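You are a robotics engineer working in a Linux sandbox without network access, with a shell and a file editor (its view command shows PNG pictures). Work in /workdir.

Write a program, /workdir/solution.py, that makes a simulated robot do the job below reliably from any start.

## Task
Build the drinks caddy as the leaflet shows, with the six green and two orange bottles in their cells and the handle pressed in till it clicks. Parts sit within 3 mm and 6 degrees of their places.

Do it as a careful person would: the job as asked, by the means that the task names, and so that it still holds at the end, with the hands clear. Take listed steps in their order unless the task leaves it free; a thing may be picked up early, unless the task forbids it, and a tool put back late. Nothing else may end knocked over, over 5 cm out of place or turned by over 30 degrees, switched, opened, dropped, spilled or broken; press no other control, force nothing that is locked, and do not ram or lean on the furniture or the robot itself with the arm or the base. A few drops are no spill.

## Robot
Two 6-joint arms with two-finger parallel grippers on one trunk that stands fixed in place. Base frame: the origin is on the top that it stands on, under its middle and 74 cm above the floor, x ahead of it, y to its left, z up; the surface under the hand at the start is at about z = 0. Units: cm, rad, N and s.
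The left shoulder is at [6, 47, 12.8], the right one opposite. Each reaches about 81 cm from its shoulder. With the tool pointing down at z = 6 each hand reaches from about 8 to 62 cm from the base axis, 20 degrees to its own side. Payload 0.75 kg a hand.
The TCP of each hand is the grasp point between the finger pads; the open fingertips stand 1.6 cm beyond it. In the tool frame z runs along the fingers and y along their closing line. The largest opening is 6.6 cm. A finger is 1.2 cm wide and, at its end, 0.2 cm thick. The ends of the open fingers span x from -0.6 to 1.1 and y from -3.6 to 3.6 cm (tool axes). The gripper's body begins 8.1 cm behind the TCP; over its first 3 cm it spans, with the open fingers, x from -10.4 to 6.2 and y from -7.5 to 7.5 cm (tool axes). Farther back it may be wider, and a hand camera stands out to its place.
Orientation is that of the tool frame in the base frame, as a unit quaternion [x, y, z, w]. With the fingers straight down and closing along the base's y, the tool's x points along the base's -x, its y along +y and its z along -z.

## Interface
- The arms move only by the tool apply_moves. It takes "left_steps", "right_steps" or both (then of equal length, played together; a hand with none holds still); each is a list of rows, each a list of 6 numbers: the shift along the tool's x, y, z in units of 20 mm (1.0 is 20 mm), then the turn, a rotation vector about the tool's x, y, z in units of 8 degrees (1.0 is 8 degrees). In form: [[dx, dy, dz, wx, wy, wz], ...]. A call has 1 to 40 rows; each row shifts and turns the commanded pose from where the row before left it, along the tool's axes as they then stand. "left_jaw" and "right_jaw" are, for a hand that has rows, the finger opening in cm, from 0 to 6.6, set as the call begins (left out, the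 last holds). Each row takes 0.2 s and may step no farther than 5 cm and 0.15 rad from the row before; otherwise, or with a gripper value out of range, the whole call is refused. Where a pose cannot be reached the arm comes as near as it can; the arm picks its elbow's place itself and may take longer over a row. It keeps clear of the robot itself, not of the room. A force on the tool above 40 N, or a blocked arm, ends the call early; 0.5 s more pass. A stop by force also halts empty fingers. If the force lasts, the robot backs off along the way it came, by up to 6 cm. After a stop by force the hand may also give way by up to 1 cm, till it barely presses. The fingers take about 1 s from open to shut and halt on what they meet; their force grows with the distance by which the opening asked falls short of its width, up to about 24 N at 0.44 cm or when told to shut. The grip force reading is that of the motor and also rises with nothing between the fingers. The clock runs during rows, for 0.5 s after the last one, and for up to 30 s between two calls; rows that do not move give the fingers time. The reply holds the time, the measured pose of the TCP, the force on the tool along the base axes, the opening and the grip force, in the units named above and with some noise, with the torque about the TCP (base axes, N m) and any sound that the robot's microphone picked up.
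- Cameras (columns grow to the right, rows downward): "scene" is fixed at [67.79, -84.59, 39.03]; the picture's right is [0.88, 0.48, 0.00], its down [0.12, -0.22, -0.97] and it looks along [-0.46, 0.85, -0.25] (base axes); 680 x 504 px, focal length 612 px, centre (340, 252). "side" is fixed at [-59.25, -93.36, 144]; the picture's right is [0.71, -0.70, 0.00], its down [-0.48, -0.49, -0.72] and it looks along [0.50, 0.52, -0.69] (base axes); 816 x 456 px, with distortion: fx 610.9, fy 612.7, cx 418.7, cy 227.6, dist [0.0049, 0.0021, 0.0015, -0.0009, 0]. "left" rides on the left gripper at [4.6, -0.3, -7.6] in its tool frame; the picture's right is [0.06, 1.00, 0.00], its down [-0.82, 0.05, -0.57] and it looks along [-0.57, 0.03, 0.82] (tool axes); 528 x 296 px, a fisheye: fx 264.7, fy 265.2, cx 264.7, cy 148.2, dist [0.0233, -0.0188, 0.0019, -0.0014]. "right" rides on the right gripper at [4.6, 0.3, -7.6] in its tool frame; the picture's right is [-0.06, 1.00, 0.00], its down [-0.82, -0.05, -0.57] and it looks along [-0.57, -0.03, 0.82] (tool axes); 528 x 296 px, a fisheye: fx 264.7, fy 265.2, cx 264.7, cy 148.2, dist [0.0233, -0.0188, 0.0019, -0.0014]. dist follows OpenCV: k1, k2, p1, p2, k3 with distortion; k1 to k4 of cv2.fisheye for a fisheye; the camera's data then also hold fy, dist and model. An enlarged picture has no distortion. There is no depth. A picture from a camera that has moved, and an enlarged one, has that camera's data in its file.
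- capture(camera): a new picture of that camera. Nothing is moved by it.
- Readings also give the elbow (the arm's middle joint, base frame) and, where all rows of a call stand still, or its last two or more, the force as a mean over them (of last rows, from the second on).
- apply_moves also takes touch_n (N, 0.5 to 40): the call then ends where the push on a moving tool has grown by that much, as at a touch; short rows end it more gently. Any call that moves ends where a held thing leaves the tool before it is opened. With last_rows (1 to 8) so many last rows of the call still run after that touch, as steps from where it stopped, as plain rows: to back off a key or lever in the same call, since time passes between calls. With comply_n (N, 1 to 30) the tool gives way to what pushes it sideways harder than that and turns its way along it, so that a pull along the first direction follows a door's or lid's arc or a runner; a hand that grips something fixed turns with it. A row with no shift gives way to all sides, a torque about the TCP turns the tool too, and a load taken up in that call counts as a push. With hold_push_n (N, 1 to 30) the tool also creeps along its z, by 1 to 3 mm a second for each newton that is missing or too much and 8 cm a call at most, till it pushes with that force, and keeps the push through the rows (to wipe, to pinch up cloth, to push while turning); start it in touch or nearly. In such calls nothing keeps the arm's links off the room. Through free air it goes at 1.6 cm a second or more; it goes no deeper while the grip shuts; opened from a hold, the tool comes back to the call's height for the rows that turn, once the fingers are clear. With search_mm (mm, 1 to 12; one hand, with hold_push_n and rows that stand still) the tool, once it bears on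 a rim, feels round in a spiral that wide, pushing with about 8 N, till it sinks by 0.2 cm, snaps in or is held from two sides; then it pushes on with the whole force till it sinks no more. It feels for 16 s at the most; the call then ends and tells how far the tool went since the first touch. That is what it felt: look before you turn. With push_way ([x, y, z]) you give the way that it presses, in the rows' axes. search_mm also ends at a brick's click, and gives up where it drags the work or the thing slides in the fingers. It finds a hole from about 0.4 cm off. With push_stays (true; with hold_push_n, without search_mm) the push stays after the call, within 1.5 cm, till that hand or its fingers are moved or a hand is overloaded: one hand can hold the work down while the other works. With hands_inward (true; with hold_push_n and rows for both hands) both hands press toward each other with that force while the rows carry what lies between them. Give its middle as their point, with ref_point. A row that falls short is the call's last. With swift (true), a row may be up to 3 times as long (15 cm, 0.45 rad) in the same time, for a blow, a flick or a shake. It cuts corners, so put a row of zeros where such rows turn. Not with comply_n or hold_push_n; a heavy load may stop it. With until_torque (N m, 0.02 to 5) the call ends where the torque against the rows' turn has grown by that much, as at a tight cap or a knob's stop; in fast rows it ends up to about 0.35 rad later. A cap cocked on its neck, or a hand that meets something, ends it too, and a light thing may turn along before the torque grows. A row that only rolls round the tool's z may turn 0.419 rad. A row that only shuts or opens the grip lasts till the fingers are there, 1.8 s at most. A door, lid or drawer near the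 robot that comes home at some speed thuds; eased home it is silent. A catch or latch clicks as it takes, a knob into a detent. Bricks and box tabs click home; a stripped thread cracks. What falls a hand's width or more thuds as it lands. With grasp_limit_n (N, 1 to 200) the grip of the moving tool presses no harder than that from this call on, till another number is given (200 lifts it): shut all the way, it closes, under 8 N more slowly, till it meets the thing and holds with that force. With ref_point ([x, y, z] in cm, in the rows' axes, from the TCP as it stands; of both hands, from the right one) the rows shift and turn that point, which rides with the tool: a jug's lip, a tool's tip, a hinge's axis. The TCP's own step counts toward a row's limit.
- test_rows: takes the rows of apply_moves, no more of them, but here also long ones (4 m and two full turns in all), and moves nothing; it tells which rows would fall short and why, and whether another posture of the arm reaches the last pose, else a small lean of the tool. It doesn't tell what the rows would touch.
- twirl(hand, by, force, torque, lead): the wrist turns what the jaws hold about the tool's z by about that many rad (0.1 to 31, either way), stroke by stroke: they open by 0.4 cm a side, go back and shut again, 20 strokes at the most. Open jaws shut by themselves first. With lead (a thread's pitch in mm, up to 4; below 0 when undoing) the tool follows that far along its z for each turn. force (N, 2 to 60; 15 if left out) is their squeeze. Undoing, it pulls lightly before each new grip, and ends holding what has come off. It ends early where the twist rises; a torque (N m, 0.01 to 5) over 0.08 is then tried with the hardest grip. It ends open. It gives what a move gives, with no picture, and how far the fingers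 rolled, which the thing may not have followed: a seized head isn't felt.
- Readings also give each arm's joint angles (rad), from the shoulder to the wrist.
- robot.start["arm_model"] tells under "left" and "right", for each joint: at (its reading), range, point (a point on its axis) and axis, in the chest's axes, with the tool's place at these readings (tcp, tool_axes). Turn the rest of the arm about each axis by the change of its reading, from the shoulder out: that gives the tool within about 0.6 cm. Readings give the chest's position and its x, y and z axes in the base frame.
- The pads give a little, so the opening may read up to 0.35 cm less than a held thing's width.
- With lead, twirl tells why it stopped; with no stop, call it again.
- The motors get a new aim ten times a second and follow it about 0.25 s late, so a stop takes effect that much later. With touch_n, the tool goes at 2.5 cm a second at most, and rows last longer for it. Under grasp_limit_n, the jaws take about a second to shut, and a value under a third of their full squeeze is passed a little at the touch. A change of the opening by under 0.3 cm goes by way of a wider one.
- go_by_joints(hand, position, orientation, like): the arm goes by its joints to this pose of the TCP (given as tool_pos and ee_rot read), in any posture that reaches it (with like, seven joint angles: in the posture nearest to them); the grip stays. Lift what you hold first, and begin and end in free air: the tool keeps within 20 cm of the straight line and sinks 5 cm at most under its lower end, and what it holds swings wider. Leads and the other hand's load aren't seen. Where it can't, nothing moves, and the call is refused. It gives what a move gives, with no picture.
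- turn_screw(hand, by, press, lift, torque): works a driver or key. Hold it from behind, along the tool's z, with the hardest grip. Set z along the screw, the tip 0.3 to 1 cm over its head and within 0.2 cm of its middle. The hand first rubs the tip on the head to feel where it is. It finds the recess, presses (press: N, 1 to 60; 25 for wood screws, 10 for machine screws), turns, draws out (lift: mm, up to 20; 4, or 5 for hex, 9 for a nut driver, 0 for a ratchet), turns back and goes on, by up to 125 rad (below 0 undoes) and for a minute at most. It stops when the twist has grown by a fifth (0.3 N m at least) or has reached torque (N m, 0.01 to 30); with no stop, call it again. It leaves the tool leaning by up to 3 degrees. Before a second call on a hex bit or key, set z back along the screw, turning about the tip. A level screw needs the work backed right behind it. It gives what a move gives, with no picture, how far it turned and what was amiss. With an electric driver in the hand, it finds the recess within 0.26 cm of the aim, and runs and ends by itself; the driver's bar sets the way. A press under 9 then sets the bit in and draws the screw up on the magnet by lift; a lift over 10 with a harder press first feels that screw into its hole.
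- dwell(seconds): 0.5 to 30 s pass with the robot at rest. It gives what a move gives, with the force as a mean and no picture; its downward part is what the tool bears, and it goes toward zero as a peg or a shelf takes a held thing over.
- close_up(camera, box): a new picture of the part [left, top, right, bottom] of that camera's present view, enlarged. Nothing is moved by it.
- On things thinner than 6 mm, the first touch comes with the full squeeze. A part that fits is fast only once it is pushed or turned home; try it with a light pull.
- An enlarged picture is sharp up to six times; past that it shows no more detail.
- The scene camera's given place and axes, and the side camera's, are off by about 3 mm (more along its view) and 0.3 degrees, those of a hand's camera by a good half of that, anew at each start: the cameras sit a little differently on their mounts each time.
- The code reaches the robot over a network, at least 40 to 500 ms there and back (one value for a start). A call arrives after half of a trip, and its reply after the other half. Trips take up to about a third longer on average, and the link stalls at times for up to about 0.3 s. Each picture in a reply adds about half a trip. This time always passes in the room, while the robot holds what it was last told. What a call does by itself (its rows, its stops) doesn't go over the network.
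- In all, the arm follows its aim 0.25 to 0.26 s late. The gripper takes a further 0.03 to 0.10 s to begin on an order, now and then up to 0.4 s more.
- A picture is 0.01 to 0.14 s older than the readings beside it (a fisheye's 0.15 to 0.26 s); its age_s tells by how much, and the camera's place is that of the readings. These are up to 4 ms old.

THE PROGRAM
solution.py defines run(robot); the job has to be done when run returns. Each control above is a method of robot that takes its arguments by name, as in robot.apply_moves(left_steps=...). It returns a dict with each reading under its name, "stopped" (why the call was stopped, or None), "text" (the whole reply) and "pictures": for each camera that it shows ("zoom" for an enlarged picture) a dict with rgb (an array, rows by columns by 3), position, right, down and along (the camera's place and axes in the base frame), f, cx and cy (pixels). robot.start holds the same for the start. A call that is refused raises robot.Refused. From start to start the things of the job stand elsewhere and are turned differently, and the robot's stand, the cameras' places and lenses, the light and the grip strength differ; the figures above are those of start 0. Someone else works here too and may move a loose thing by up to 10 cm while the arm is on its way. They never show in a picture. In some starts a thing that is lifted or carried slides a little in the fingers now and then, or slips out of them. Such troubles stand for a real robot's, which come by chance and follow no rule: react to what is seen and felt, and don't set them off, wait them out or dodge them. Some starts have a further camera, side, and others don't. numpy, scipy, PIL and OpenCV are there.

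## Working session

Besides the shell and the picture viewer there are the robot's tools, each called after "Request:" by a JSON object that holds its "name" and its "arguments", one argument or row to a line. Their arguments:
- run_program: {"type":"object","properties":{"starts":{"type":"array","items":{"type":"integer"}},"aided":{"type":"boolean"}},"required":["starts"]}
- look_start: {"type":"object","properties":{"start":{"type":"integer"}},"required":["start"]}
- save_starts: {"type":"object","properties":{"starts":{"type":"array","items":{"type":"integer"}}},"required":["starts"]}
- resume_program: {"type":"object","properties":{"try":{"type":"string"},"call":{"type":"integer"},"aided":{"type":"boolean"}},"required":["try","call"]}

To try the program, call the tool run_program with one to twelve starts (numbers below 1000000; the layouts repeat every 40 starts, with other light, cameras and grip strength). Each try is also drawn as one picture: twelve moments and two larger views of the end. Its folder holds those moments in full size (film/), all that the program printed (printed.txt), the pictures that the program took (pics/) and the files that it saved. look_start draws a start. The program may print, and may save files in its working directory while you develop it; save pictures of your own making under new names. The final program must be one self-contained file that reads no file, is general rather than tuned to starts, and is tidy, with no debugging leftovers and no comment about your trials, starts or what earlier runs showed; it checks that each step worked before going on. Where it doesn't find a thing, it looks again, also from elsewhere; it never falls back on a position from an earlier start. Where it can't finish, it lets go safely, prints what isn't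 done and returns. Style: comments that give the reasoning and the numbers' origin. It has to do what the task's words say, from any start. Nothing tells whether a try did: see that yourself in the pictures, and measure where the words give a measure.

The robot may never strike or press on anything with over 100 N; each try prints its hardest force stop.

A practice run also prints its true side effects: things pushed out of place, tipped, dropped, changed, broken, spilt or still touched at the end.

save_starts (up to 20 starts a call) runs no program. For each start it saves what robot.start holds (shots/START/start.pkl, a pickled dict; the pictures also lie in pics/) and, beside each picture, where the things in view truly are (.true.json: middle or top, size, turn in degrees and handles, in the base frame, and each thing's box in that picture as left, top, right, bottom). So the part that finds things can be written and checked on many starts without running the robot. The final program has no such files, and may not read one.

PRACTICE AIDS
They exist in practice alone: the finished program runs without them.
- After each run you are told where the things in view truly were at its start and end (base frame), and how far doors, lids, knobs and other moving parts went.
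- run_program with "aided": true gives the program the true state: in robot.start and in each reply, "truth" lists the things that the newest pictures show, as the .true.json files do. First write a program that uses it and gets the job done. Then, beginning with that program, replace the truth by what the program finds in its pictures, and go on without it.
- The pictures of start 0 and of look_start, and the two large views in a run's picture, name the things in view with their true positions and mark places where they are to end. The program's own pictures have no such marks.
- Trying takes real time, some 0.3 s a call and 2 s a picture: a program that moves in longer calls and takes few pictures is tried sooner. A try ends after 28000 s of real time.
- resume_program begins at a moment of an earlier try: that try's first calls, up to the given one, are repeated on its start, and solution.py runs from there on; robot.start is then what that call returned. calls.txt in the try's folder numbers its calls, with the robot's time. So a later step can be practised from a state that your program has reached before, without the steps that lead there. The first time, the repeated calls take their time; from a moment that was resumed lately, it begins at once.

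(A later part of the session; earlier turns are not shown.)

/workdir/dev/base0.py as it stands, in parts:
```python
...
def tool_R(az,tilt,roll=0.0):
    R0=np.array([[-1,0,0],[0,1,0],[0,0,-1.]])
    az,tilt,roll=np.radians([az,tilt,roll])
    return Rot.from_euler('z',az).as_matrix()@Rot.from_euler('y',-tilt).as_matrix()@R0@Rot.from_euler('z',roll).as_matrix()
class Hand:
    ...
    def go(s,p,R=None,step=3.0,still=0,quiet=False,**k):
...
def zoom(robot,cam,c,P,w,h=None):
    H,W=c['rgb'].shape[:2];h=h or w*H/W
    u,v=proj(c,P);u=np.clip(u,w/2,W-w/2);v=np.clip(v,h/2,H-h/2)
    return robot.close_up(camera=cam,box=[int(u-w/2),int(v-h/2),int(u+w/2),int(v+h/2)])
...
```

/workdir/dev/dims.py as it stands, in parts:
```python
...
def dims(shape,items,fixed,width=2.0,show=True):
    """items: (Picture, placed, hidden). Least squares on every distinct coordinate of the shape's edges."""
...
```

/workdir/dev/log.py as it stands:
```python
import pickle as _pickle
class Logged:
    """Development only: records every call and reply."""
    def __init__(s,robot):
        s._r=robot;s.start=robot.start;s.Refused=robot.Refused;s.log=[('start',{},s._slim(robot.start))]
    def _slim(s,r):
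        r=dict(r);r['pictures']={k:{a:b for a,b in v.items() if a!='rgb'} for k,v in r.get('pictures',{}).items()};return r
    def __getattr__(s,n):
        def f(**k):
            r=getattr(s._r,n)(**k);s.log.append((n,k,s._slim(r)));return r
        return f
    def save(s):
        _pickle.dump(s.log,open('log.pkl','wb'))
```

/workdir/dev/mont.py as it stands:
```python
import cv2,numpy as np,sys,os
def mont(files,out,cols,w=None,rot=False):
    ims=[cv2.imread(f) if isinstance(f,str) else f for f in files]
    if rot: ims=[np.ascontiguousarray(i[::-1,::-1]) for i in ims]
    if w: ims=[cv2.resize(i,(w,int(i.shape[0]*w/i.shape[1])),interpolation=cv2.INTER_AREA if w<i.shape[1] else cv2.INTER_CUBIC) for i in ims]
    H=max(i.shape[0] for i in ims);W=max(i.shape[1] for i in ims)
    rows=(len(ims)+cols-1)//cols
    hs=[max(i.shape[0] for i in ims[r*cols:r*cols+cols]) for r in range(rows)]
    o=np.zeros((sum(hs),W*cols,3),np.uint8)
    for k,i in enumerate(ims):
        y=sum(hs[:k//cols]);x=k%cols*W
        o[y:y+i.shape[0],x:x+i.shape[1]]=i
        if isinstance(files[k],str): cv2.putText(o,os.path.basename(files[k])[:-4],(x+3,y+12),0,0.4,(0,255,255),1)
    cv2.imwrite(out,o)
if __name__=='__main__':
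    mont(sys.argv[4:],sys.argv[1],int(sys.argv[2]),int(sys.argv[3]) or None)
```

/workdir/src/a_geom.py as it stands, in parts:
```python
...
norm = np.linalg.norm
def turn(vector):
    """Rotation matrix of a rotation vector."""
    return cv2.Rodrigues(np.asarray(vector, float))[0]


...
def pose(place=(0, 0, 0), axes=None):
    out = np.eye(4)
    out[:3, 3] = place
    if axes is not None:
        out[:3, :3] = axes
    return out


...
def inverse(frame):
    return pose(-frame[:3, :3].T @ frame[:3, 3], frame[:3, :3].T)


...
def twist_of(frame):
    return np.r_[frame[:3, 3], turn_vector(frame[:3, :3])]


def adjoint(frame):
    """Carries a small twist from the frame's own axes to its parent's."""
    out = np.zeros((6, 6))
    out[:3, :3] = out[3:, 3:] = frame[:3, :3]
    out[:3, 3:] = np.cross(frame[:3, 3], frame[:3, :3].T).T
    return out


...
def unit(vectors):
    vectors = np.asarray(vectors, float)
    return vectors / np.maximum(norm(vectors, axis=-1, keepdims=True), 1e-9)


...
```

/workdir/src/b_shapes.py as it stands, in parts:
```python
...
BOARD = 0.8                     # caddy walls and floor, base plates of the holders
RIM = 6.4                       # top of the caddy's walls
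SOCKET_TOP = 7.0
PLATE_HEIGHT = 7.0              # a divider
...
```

```bash
cd /workdir; sed -i 's/^RIM = 6.4 /RIM = 6.2 /; s/^SOCKET_TOP = 7.0/SOCKET_TOP = 6.6/' src/b_shapes.py;python3 dev/cal1.py 006_start0 006_start9 006_start10 | cut -c1-120 | grep start; python3 dev/dims.py
cat > src/d_arm.py <<'E'


# --------------------------------------------------------------------------
# The arms' kinematics
# --------------------------------------------------------------------------

class Kinematics:
    """A waist, a shoulder, an elbow and a ball wrist (roll, pitch, roll), taken from the arm model.

    Angles are those of the readings without the unused third one, and the left
    arm's mirrored joints count the way the right arm's do.
    """

    def __init__(self, model, chest):
        used = [0, 1, 3, 4, 5, 6]
        points = np.array(model["point"])[used] + chest
        self.shoulder = points[1]
        self.upper, self.fore = norm(points[2] - points[1]), norm(points[4] - points[2])
        self.hand = norm(np.array(model["tcp"]) + chest - points[4])
        mirror = np.sign(model["axis"][0][2])
        self.signs = np.array([mirror, 1, 1, mirror, 1, mirror])
        self.limits = np.array(model["range"])[used]
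        at = np.array(model["at"])[used] * self.signs
        upper = turn(-at[0] * Z) @ (points[2] - points[1])
        self.crook = np.arctan2(upper[0], upper[2]) - at[1]     # the elbow sits ahead of the upper arm

    def solve(self, tool, spare=0.0):
        """Joint angles for a tool pose, and the room left to the limits (below 0: out of reach).

        The room is in cm, a joint's being counted at the hand's length.
        """
        x, y, z = tool[:3, 3] - self.hand * tool[:3, 2] - self.shoulder
        span = np.sqrt(x * x + y * y + z * z)
        waist, line = np.arctan2(y, x), np.arctan2(np.hypot(x, y), z)
        gap = self.upper ** 2 - self.fore ** 2
        upper = line - np.arccos(min(1, (span ** 2 + gap) / (2 * self.upper * span)))
        fore = line + np.arccos(np.clip((span ** 2 - gap) / (2 * self.fore * span), -1, 1))
        wrist = (turn(waist * Z) @ turn(fore * Y)).T @ tool[:3, :3]
        angles = np.array([waist, upper - self.crook, fore - upper + self.crook,
                           np.arctan2(wrist[1, 2], wrist[0, 2]), np.arccos(np.clip(wrist[2, 2], -1, 1)),
                           np.arctan2(wrist[2, 1], -wrist[2, 0])])
        # With the wrist nearly straight its two rolls line up and would have to spin.
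        slack = min((angles - self.limits[:, 0]).min(), (self.limits[:, 1] - angles).min(), angles[4] - 0.2)
        return angles, min(self.hand * slack, self.upper + self.fore - 0.3 - span)

    def chain(self, angles):
        """The tool's pose, a point on each joint's axis, and the axes."""
        lengths = (0, self.upper, self.fore, 0, self.hand, 0)
        crooks = (0, self.crook, -self.crook, 0, 0, 0)
        frame, place, points, axes = np.eye(3), self.shoulder, [], []
        for angle, axis, length, crook in zip(angles, (Z, Y, Y, Z, Y, Z), lengths, crooks):
            points.append(place)
            axes.append(frame @ axis)
            frame = frame @ turn((angle + crook) * axis)
            place = place + length * frame[:, 2]
        return pose(place, frame), np.array(points), np.array(axes)

    def jacobian(self, angles):
        """The tool's twist, in its own axes, for each joint's turn."""
        tool, points, axes = self.chain(angles)
        return np.c_[np.cross(axes, tool[:3, 3] - points) @ tool[:3, :3], axes @ tool[:3, :3]].T
E
cat > dev/cal3.py <<'E'
from common import *
st=pickle.load(open('shots/0/start.pkl','rb'))
K={h:Kinematics(st['arm_model'][h],np.array([0,0,12.8])) for h in('left','right')}
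def feats(o,k):
    q=k.solve(o['tool'])[0];J=k.jacobian(q);T,pts,ax=k.chain(q);mount=inverse(o['tool'])@o['cam']
    q0=np.array(o['q0'])[[0,1,3,4,5,6]]*k.signs
    com=[((pts[1]+pts[2])/2,.8,2),((pts[2]+pts[3])/2,.75,3),(pts[4]+.4*(T[:3,3]-pts[4]),.8,6)]
    tau=np.array([sum(np.cross(c-pts[j],-Z*m*9.81)@ax[j]/100 for c,m,n in com if j<n) for j in range(6)])
    return dict(mount=adjoint(mount)*np.r_[.2,.2,.2,.003,.003,.003],base=adjoint(inverse(T)@o['W'])*np.r_[.04,.04,.01,0,0,.005],
      off=J*.05,grav=J*tau*.02,gain=J*(q-[0,0,1.5,0,1.5,0])*.05,back=J*np.sign(q-q0)*.01,sgrav=J*np.tanh(tau/.05)*.01,
      s1=np.c_[J*np.sin(q),J*np.cos(q)]*.02,s2=np.c_[J*np.sin(2*q),J*np.cos(2*q)]*.02,
      root=adjoint(inverse(T)@pose(k.shoulder))*np.r_[.5,.5,.5,.02,.02,.02],tool=np.diag(np.r_[.5,.5,.5,.05,.05,.05]),
      wrot=adjoint(pose(axes=T[:3,:3].T))*np.r_[.5,.5,.5,.05,.05,.05],
      arot=adjoint(pose(axes=T[:3,:3].T@turn(q[0]*Z)))*np.r_[.5,.5,.5,.05,.05,.05],
      fore=adjoint(inverse(T)@pose(pts[4],turn(q[0]*Z)@turn((q[1]+q[2])*Y)))*np.r_[.5,.5,.5,.05,.05,.05],
      link5=adjoint(pose(axes=turn(-q[5]*Z)))*np.r_[.5,.5,.5,.05,.05,.05])
D=[]
for f in sorted(glob.glob('dev/cal_*.pkl')):
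    O=pickle.load(open(f,'rb'))
    for h in K:
        d=[]
        for o in O:
            if o['h']!=h or o['sup']<.66: continue
            mount=inverse(o['tool'])@o['cam'];T=o['true']@inverse(mount)
            A=adjoint(inverse(T)@o['W']);S=A@np.linalg.inv(o['info']+1e-6*np.eye(6))@A.T+np.diag(np.r_[.03,.03,.03,.002,.002,.002]**2)
            d.append((feats(o,K[h]),twist_of(inverse(o['tool'])@T),np.linalg.cholesky(np.linalg.inv(S)).T,np.linalg.inv(A)))
        D.append((f[8:-4]+h,d))
def fit(names,show=False):
    out=[];res=[]
    for nm,d in D:
        As=[np.hstack([x[0][n] for n in names]) for x in d];w=np.ones(len(d))
        for it in range(5):
            A=np.vstack([x[2]@a*k for x,a,k in zip(d,As,w)]);b=np.hstack([x[2]@x[1]*k for x,k in zip(d,w)])
            th=np.linalg.solve(A.T@A+np.eye(A.shape[1]),A.T@b)
            chi=np.array([norm(x[2]@(x[1]-a@th))**2 for x,a in zip(d,As)]);w=1/np.sqrt(1+chi/(3*np.median(chi)))
        out.append(np.median(chi));res+=[np.r_[x[1]-a@th,(x[3]@(x[1]-a@th))[:3]] for x,a in zip(d,As)]
        if show:
            i=0;print(nm)
            for n in names:
                k=d[0][0][n].shape[1]
                if n not in('mount','base'): print('    ',n,th[i:i+k])
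                i+=k
    print(names[2:],np.array(out).round(1),1.48*np.median(np.abs(res),0)*np.r_[1,1,1,[1/DEG]*3,1,1,1])
if __name__=='__main__':
  B=['mount','base','off']
  fit(B)
  for n in D[0][1][0][0]:
    if n not in B: fit(B+[n])
E
python3 dev/cal3.py
```

```text
006_start0 13.65081000328064 [0.72 0.88 0.89 0.9  0.78 0.81 0.78 0.76 0.76 0.76 0.76 0.83 0.73 0.86 0.72 0.86 0.79 0.76 
006_start9 13.50698733329773 [0.59 0.6  0.79 0.67 0.64 0.68 0.77 0.82 0.8  0.8  0.72 0.66 0.86 0.75 0.87 0.61 0.82 0.68 
006_start10 13.908487319946289 [0.84 0.84 0.78 0.86 0.77 0.71 0.86 0.64 0.68 0.69 0.85 0.76 0.8  0.87 0.78 0.82 0.76 0.7
x12.5br->12.505(0.006); x13.3bl->13.283(0.007); x13.3br->13.292(0.005); x14.68bl->14.674(0.006); y1.33bl->1.318(0.003); y6.1br->6.112(0.003); y6.9br->6.900(0.000); z0.0br->-0.000(0.000); z2.2bl->2.191(0.019); z6.2br->6.241(0.013); z6.6bl->6.570(0.013) | dark bias px -0.16 120
['off'] [3.3 2.1 4.2 2.4 3.2 2.9] [0.08 0.11 0.07 0.26 0.21 0.11 0.03 0.04 0.05]
['off', 'grav'] [3.4 1.8 4.6 2.4 2.3 2.7] [0.08 0.11 0.06 0.27 0.22 0.09 0.03 0.04 0.04]
['off', 'gain'] [3.  1.9 4.4 2.2 2.9 2.6] [0.08 0.11 0.06 0.27 0.22 0.09 0.03 0.05 0.05]
['off', 'back'] [3.3 2.1 4.8 2.4 3.2 2.9] [0.08 0.11 0.07 0.27 0.22 0.11 0.03 0.05 0.05]
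['off', 'sgrav'] [3.2 2.1 4.3 2.3 2.4 2.9] [0.08 0.11 0.07 0.28 0.22 0.11 0.03 0.05 0.05]
['off', 's1'] [3.  1.9 4.3 2.2 2.8 2.7] [0.09 0.1  0.07 0.26 0.22 0.09 0.03 0.05 0.04]
['off', 's2'] [2.9 1.9 4.2 2.3 2.8 2.7] [0.09 0.1  0.07 0.27 0.21 0.1  0.03 0.05 0.04]
['off', 'root'] [2.3 1.2 2.  1.  1.5 3. ] [0.05 0.1  0.05 0.21 0.17 0.08 0.03 0.04 0.04]
['off', 'tool'] [3.4 2.1 4.3 2.4 2.9 2.9] [0.08 0.11 0.07 0.27 0.21 0.11 0.03 0.04 0.05]
['off', 'wrot'] [2.7 1.2 2.6 1.6 1.2 2.8] [0.06 0.1  0.06 0.21 0.17 0.09 0.03 0.04 0.04]
['off', 'arot'] [2.5 1.5 3.4 1.9 2.3 2.6] [0.06 0.1  0.06 0.21 0.2  0.09 0.03 0.04 0.05]
['off', 'fore'] [2.8 1.8 4.  1.8 2.1 2.7] [0.07 0.1  0.07 0.24 0.19 0.09 0.04 0.04 0.05]
['off', 'link5'] [3.3 1.9 3.3 2.  3.  2.8] [0.07 0.11 0.07 0.23 0.2  0.11 0.03 0.04 0.05]
```

```bash
cd /workdir; cat > dev/cal4.py <<'E'
from cal3 import *
B=['mount','base','off','root']
fit(B,True)
for n in D[0][1][0][0]:
    if n not in B: fit(B+[n])
fit(B+['grav'],True)
E
python3 dev/cal4.py
```

```text
006_start0left
     off [ 0.3  -0.12  0.05 -0.93  0.52  1.67]
     root [ 1.02  0.34 -0.29 -0.19  0.3   0.12]
006_start0right
     off [-0.28  0.14 -0.02  0.83 -0.02 -1.03]
     root [-0.2  -0.34 -0.6   0.2  -0.23 -0.11]
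006_start10left
     off [ 0.07 -0.1  -0.05 -0.6  -0.67 -0.33]
     root [-0.63  0.23 -0.44 -0.2   0.42  0.03]
006_start10right
     off [ 0.33  0.2  -0.2  -1.44 -0.08  0.86]
     root [-0.57  0.9  -0.9  -0.36 -0.33  0.13]
006_start9left
     off [ 0.12  0.23 -0.17 -0.03  0.55 -0.52]
     root [ 0.34 -0.2  -0.94 -0.26 -0.3   0.05]
006_start9right
     off [ 0.01  0.02  0.07 -0.04  0.37  0.38]
     root [ 1.03 -0.14 -0.37 -0.17 -0.07  0.  ]
['off', 'root'] [2.3 1.2 2.  1.  1.5 3. ] [0.05 0.1  0.05 0.21 0.17 0.08 0.03 0.04 0.04]
['off', 'root', 'grav'] [2.1 1.1 2.2 0.7 1.5 2.6] [0.05 0.09 0.05 0.2  0.17 0.08 0.03 0.04 0.04]
['off', 'root', 'gain'] [2.1 1.2 1.9 0.9 1.7 2.8] [0.06 0.09 0.05 0.2  0.16 0.08 0.03 0.04 0.04]
['off', 'root', 'back'] [2.2 1.2 1.9 0.9 1.4 2.9] [0.05 0.09 0.05 0.21 0.18 0.08 0.03 0.04 0.04]
['off', 'root', 'sgrav'] [2.2 1.2 2.  1.  1.5 3. ] [0.06 0.09 0.06 0.2  0.17 0.08 0.03 0.04 0.04]
['off', 'root', 's1'] [1.8 1.1 1.6 0.9 1.6 2.4] [0.05 0.09 0.05 0.21 0.16 0.08 0.02 0.04 0.04]
['off', 'root', 's2'] [1.8 1.1 1.6 0.9 1.6 2.6] [0.05 0.09 0.05 0.21 0.15 0.08 0.02 0.04 0.04]
['off', 'root', 'tool'] [2.2 1.2 2.2 1.  1.6 2.9] [0.06 0.1  0.05 0.2  0.17 0.08 0.03 0.04 0.04]
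['off', 'root', 'wrot'] [2.2 1.2 2.  1.  1.4 2.7] [0.06 0.09 0.05 0.2  0.16 0.08 0.03 0.04 0.04]
['off', 'root', 'arot'] [1.9 1.3 2.  1.  1.3 2.4] [0.05 0.1  0.05 0.2  0.16 0.08 0.02 0.04 0.04]
['off', 'root', 'fore'] [1.9 1.2 1.8 1.  1.3 2.4] [0.05 0.1  0.05 0.2  0.16 0.08 0.03 0.04 0.04]
['off', 'root', 'link5'] [2.2 1.2 2.3 1.  1.5 2.5] [0.06 0.09 0.05 0.21 0.17 0.08 0.03 0.04 0.04]
006_start0left
     off [ 0.3  -0.16 -0.08 -0.92  0.54  1.67]
     root [ 1.08  0.24 -0.48 -0.2   0.3   0.12]
     grav [ 0.    0.01  0.11 -0.   -0.4  -0.  ]
006_start0right
     off [-0.27  0.04 -0.25  0.82  0.01 -1.02]
     root [-0.13 -0.17 -0.73  0.33 -0.26 -0.11]
     grav [ 0.    0.04  0.19  0.16 -0.16 -0.  ]
006_start10left
     off [ 0.06 -0.06 -0.45 -0.61 -0.64 -0.34]
     root [-0.64  0.36 -0.43 -0.18  0.41  0.03]
     grav [ 0.   -0.    0.24 -0.09 -0.1  -0.  ]
006_start10right
     off [ 0.33  0.15 -0.26 -1.43 -0.04  0.87]
     root [-0.49  1.03 -1.15 -0.4  -0.33  0.13]
     grav [ 0.    0.01  0.05 -0.08 -0.48 -0.  ]
006_start9left
     off [ 0.12  0.23 -0.3  -0.03  0.54 -0.52]
     root [ 0.37 -0.22 -0.83 -0.37 -0.34  0.05]
     grav [0.   0.02 0.11 0.22 0.09 0.  ]
006_start9right
     off [ 0.01 -0.2  -0.1  -0.05  0.4   0.38]
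     root [ 1.09  0.07 -0.56 -0.38  0.01  0.  ]
     grav [ 0.    0.03  0.15 -0.11 -0.22 -0.  ]
['off', 'root', 'grav'] [2.1 1.1 2.2 0.7 1.5 2.6] [0.05 0.09 0.05 0.2  0.17 0.08 0.03 0.04 0.04]
```

```bash
cd /workdir; cat dev/log.py src/a_geom.py src/d_arm.py dev/base0.py > solution.py; cat >> solution.py <<'E'
def run(robot):
    robot=Logged(robot)
    try: main(robot)
    finally: robot.save()
def main(robot):
    H={s:Hand(robot,s) for s in('left','right')}
    T={t['name']:t for t in robot.start['truth']}
    park={'left':([22,55,33],tool_R(0,0)),'right':([24,-55,33],tool_R(-20,0))}
    for s in H: H[s].go(H[s].p*[1,1,0]+[0,0,25],quiet=True);H[s].go(*park[s],quiet=True)
    for cam in('scene','side'):
        sc=robot.start['pictures'][cam]
        for n,w in(('drinks caddy',33),('divider holder',36),('caddy handle',42)):
            c=np.array(T[n]['centre']);zoom(robot,cam,sc,c+[0,0,2*(n[1]=='i')],sc['f']*w/np.linalg.norm(c-sc['position']))
        robot.capture(camera=cam)
    h=H['left']
    def look(P,az,tilt,dist,w):
        R=tool_R(az,tilt);p=P-dist*R@unit([-.33,0,.94])-R@[4.6,0,-7.6]
        h.go(p,R,still=2,quiet=True);c=robot.capture(camera='left')['pictures']['left'];zoom(robot,'left',c,P,w,w)
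    D=np.array(T['divider holder']['centre']);C=np.array(T['drinks caddy']['centre'])
    look(D+[0,0,3],0,5,34,220)
    look(D+[0,0,3],-40,10,30,240)
    look(C,-50,10,34,240)
    look(C,-20,0,34,240)
    look(np.array(T['caddy handle']['centre']),-20,30,38,280)
    h.go([28,42,28],tool_R(-10,0),quiet=True)
    for w in(6.6,4.5,2.5,0.6,0):
        h.go(h.p,still=6,left_jaw=w,quiet=True);robot.close_up(camera='left',box=[134,10,394,270])
    k=Kinematics(robot.start['arm_model']['left'],np.array(robot.start['chest position']))
    out=[]
    for p,R in(([30,25,28],tool_R(-70,0)),([34,-2,28],tool_R(-60,35))):
        r=h.go(p,R,quiet=True);q=k.solve(pose(h.p,h.R))[0]
        for d in [1]*8+[0]*2+[-1]*12+[0]*5+[1]*10:
            q=q+0.004*d;F=k.chain(q)[0];r=h.go(F[:3,3],F[:3,:3],quiet=True)
            out.append((r['t'],d,q,k.solve(pose(r['left_tool_pos'],Rot.from_quat(r['left_ee_rot']).as_matrix()))[0],r['left_joint angles'],r['left_ft_force'],r['left_torque']))
    _pickle.dump(out,open('fric.pkl','wb'))
E
```

```text
(no output)
```

Request:
{"name": "run_program", "arguments": {
  "starts": [13,2],
  "aided": true
}}

```text
start 13: the program ran to its end; ended at 106 s after 114 calls; force stops 0; side effects: none; picture: runs/007_start13/film.png
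truly, at the start (base frame, cm): drinks caddy middle [25.3, 20.0, 3.5], turned -63.0 degrees; long divider middle [45.3, 49.2, 4.3], turned -82.0 degrees; short divider middle [27.5, 46.8, 4.3], turned -82.0 degrees; short divider middle [33.4, 47.6, 4.3], turned -82.0 degrees; short divider middle [39.4, 48.4, 4.3], turned -82.0 degrees; lime soda bottle middle [24.8, -22.7, 7.6], turned 0.0 degrees; lime soda bottle middle [52.8, -23.7, 7.6], turned 47.0 degrees; lime soda bottle middle [33.3, -32.2, 7.6], turned -177.0 degrees; orange soda bottle middle [42.6, -35.2, 7.6], turned 179.0 degrees; lime soda bottle middle [21.9, -13.2, 7.6], turned -82.0 degrees; lime soda bottle middle [14.9, -4.4, 7.6], turned 97.0 degrees; lime soda bottle middle [51.5, -11.1, 7.6], turned -56.0 degrees; orange soda bottle middle [18.7, -34.3, 7.6], turned 122.0 degrees; caddy handle middle [45.8, 12.4, 11.2], turned -90.0 degrees; handle holder middle [45.8, 12.4, 2.0], turned -90.0 degrees; divider holder middle [36.4, 48.0, 1.3], turned -82.0 degrees
truly, at the end (base frame, cm): drinks caddy middle [25.3, 20.0, 3.5], turned -63.0 degrees; long divider middle [45.3, 49.2, 4.3], turned -82.0 degrees; short divider middle [27.5, 46.8, 4.3], turned -82.0 degrees; short divider middle [33.4, 47.6, 4.3], turned -82.0 degrees; short divider middle [39.4, 48.4, 4.3], turned -82.0 degrees; lime soda bottle middle [24.8, -22.7, 7.6], turned 0.0 degrees; lime soda bottle middle [52.8, -23.7, 7.6], turned 47.0 degrees; lime soda bottle middle [33.3, -32.2, 7.6], turned -177.0 degrees; orange soda bottle middle [42.6, -35.2, 7.6], turned 179.0 degrees; lime soda bottle middle [21.9, -13.2, 7.6], turned -82.0 degrees; lime soda bottle middle [14.9, -4.4, 7.6], turned 97.0 degrees; lime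 soda bottle middle [51.5, -11.1, 7.6], turned -56.0 degrees; orange soda bottle middle [18.7, -34.3, 7.6], turned 122.0 degrees; caddy handle middle [45.8, 12.4, 11.2], turned -90.0 degrees; handle holder middle [45.8, 12.4, 2.0], turned -90.0 degrees

start 2: the program ran to its end; ended at 99 s after 114 calls; force stops 0; side effects: none; picture: runs/007_start2/film.png
truly, at the start (base frame, cm): drinks caddy middle [39.0, -0.1, 3.5], turned -89.0 degrees; long divider middle [40.4, 29.8, 4.3], turned -76.0 degrees; short divider middle [22.9, 25.5, 4.3], turned -76.0 degrees; short divider middle [28.7, 26.9, 4.3], turned -76.0 degrees; short divider middle [34.6, 28.4, 4.3], turned -76.0 degrees; lime soda bottle middle [61.7, -27.0, 7.6], turned 74.0 degrees; lime soda bottle middle [24.6, -2.8, 7.6], turned -69.0 degrees; lime soda bottle middle [37.4, -25.6, 7.6], turned 101.0 degrees; orange soda bottle middle [58.2, -39.0, 7.6], turned -91.0 degrees; lime soda bottle middle [33.1, -39.4, 7.6], turned 137.0 degrees; lime soda bottle middle [15.3, -7.4, 7.6], turned 91.0 degrees; lime soda bottle middle [24.9, -52.8, 7.6], turned -11.0 degrees; orange soda bottle middle [19.5, -34.7, 7.6], turned -68.0 degrees; caddy handle middle [52.2, -10.6, 11.2], turned -87.0 degrees; divider holder middle [31.6, 27.6, 1.3], turned -76.0 degrees; handle holder middle [52.2, -10.6, 2.0], turned -87.0 degrees
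truly, at the end (base frame, cm): drinks caddy middle [39.0, -0.1, 3.5], turned -89.0 degrees; long divider middle [40.4, 29.8, 4.3], turned -76.0 degrees; short divider middle [22.9, 25.5, 4.3], turned -76.0 degrees; short divider middle [28.7, 26.9, 4.3], turned -76.0 degrees; short divider middle [34.6, 28.4, 4.3], turned -76.0 degrees; lime soda bottle middle [61.7, -27.0, 7.6], turned 74.0 degrees; lime soda bottle middle [24.6, -2.8, 7.6], turned -69.0 degrees; lime soda bottle middle [37.4, -25.6, 7.6], turned 101.0 degrees; orange soda bottle middle [58.2, -39.0, 7.6], turned -91.0 degrees; lime soda bottle middle [33.1, -39.4, 7.6], turned 137.0 degrees; lime soda bottle middle [15.3, -7.4, 7.6], turned 91.0 degrees; lime soda bottle middle [24.9, -52.8, 7.6], turned -11.0 degrees; orange soda bottle middle [19.5, -34.7, 7.6], turned -68.0 degrees; caddy handle middle [52.2, -10.6, 11.2], turned -87.0 degrees; handle holder middle [52.2, -10.6, 2.0], turned -87.0 degrees; divider holder middle [31.6, 27.6, 1.3], turned -76.0 degrees
```

```bash
cd /workdir; cat > dev/fr.py <<'E'
from common import *
out=pickle.load(open('runs/007_start13/fric.pkl','rb'))
for o in(out[:37],out[37:]):
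    print('d   ',''.join('%4d'%x[1] for x in o),' dt',o[5][0]-o[4][0])
    for j in range(6): print('lag',j,''.join('%4.0f'%(1e3*(x[2][j]-x[3][j])) for x in o))
E
python3 dev/fr.py
```

```text
d       1   1   1   1   1   1   1   1   0   0  -1  -1  -1  -1  -1  -1  -1  -1  -1  -1  -1  -1   0   0   0   0   0   1   1   1   1   1   1   1   1   1   1  dt 0.7999999999999972
lag 0   11  10   9   9   8   5   6   3   3   3  -1  -4  -5  -7  -3  -8  -1  -1  -1  -2   2  -1  -2  -0  -1  -1  -1   4   7   9  12   6   6   5   3   7   4
lag 1    9   8   6   9   9   8   6   5   5   4   1  -4  -8 -12  -5  -7  -8 -11 -13 -12 -12 -11 -11 -10  -8  -8  -8  -4  -0   4   7  11  10   9  10  10  10
lag 2   -8  -3  -1   4   4   6   7   8   7   8   3  -0  -4  -7 -10 -11 -11  -7  -4  -3  -6  -6  -5  -6  -8  -7  -6  -3   2   5   7   5   6   6   7   6   6
lag 3   -1  -2   1  -1   0   1   1  -0  -0   0  -4  -4  -5  -1  -7  -3  -8  -6  -5  -5  -8  -2  -0  -3  -1  -1  -1  -3  -0  -1  -4   1   0   2   3   2   3
lag 4    5   5   5   8   7   5   3   1   2   0   1  -3   0   0   3  -0   1  -1  -4  -4  -2   1   1   2   5   4   3   5   4  -0   2   5   5   6   5   6   6
lag 5    9   8   7   8   6   3   3   4   3   3  -0  -3  -4  -4   2  -3   3  -0   3   0   5   3   1   3   2   2   2   6  10  11  10   5   4   7   3   6   2
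d       1   1   1   1   1   1   1   1   0   0  -1  -1  -1  -1  -1  -1  -1  -1  -1  -1  -1  -1   0   0   0   0   0   1   1   1   1   1   1   1   1   1   1  dt 0.7999999999999972
lag 0    1   4   6   8   6   8   9   8   8   8   3  -0  -2   3  -0  -2  -2  -1  -3   2  -1  -2   0   0   1   0   1   5   8   8   8   7   5   5   8  10  10
lag 1   -8  -7  -3   1  -5  -1  -1  -3  -2  -3  -6  -9 -14 -17 -22 -22 -24 -24 -24 -27 -21 -24 -26 -26 -23 -23 -21 -18 -14 -10  -7  -2  -5  -4  -3  -4  -5
lag 2   16  21  10  12  15  10  12  18  16  17   5  -1   1  -1  -1  -3  -5  -2  -6  -3  -6  -3   0   2  -3  -2  -6   5   9   6   9   8  13  13  12  15  20
lag 3   -4  -7  -6 -11  -5  -7  -8  -6  -6  -8  -5 -10  -9 -14 -14 -12 -14 -14 -12 -15 -11 -11 -14 -14 -14 -13 -13 -10 -10  -8  -6  -6  -2  -3  -9 -13  -9
lag 4  -11 -12  -3  -1 -10  -5  -6  -6  -5  -6  -2  -3 -12 -12  -7  -3  -1  -5  -5  -7  -0  -0  -4  -6  -1  -2   2  -5  -0   2   0  -1  -7  -3   0  -2  -9
lag 5   -2  -0   1   6   0   4   5   3   3   4  -1  -5  -3   5   4  -0  -2   2  -2   5   2  -2   1   1   2   0   0   6   7   5   6   5  -0   3   5   9   6
```

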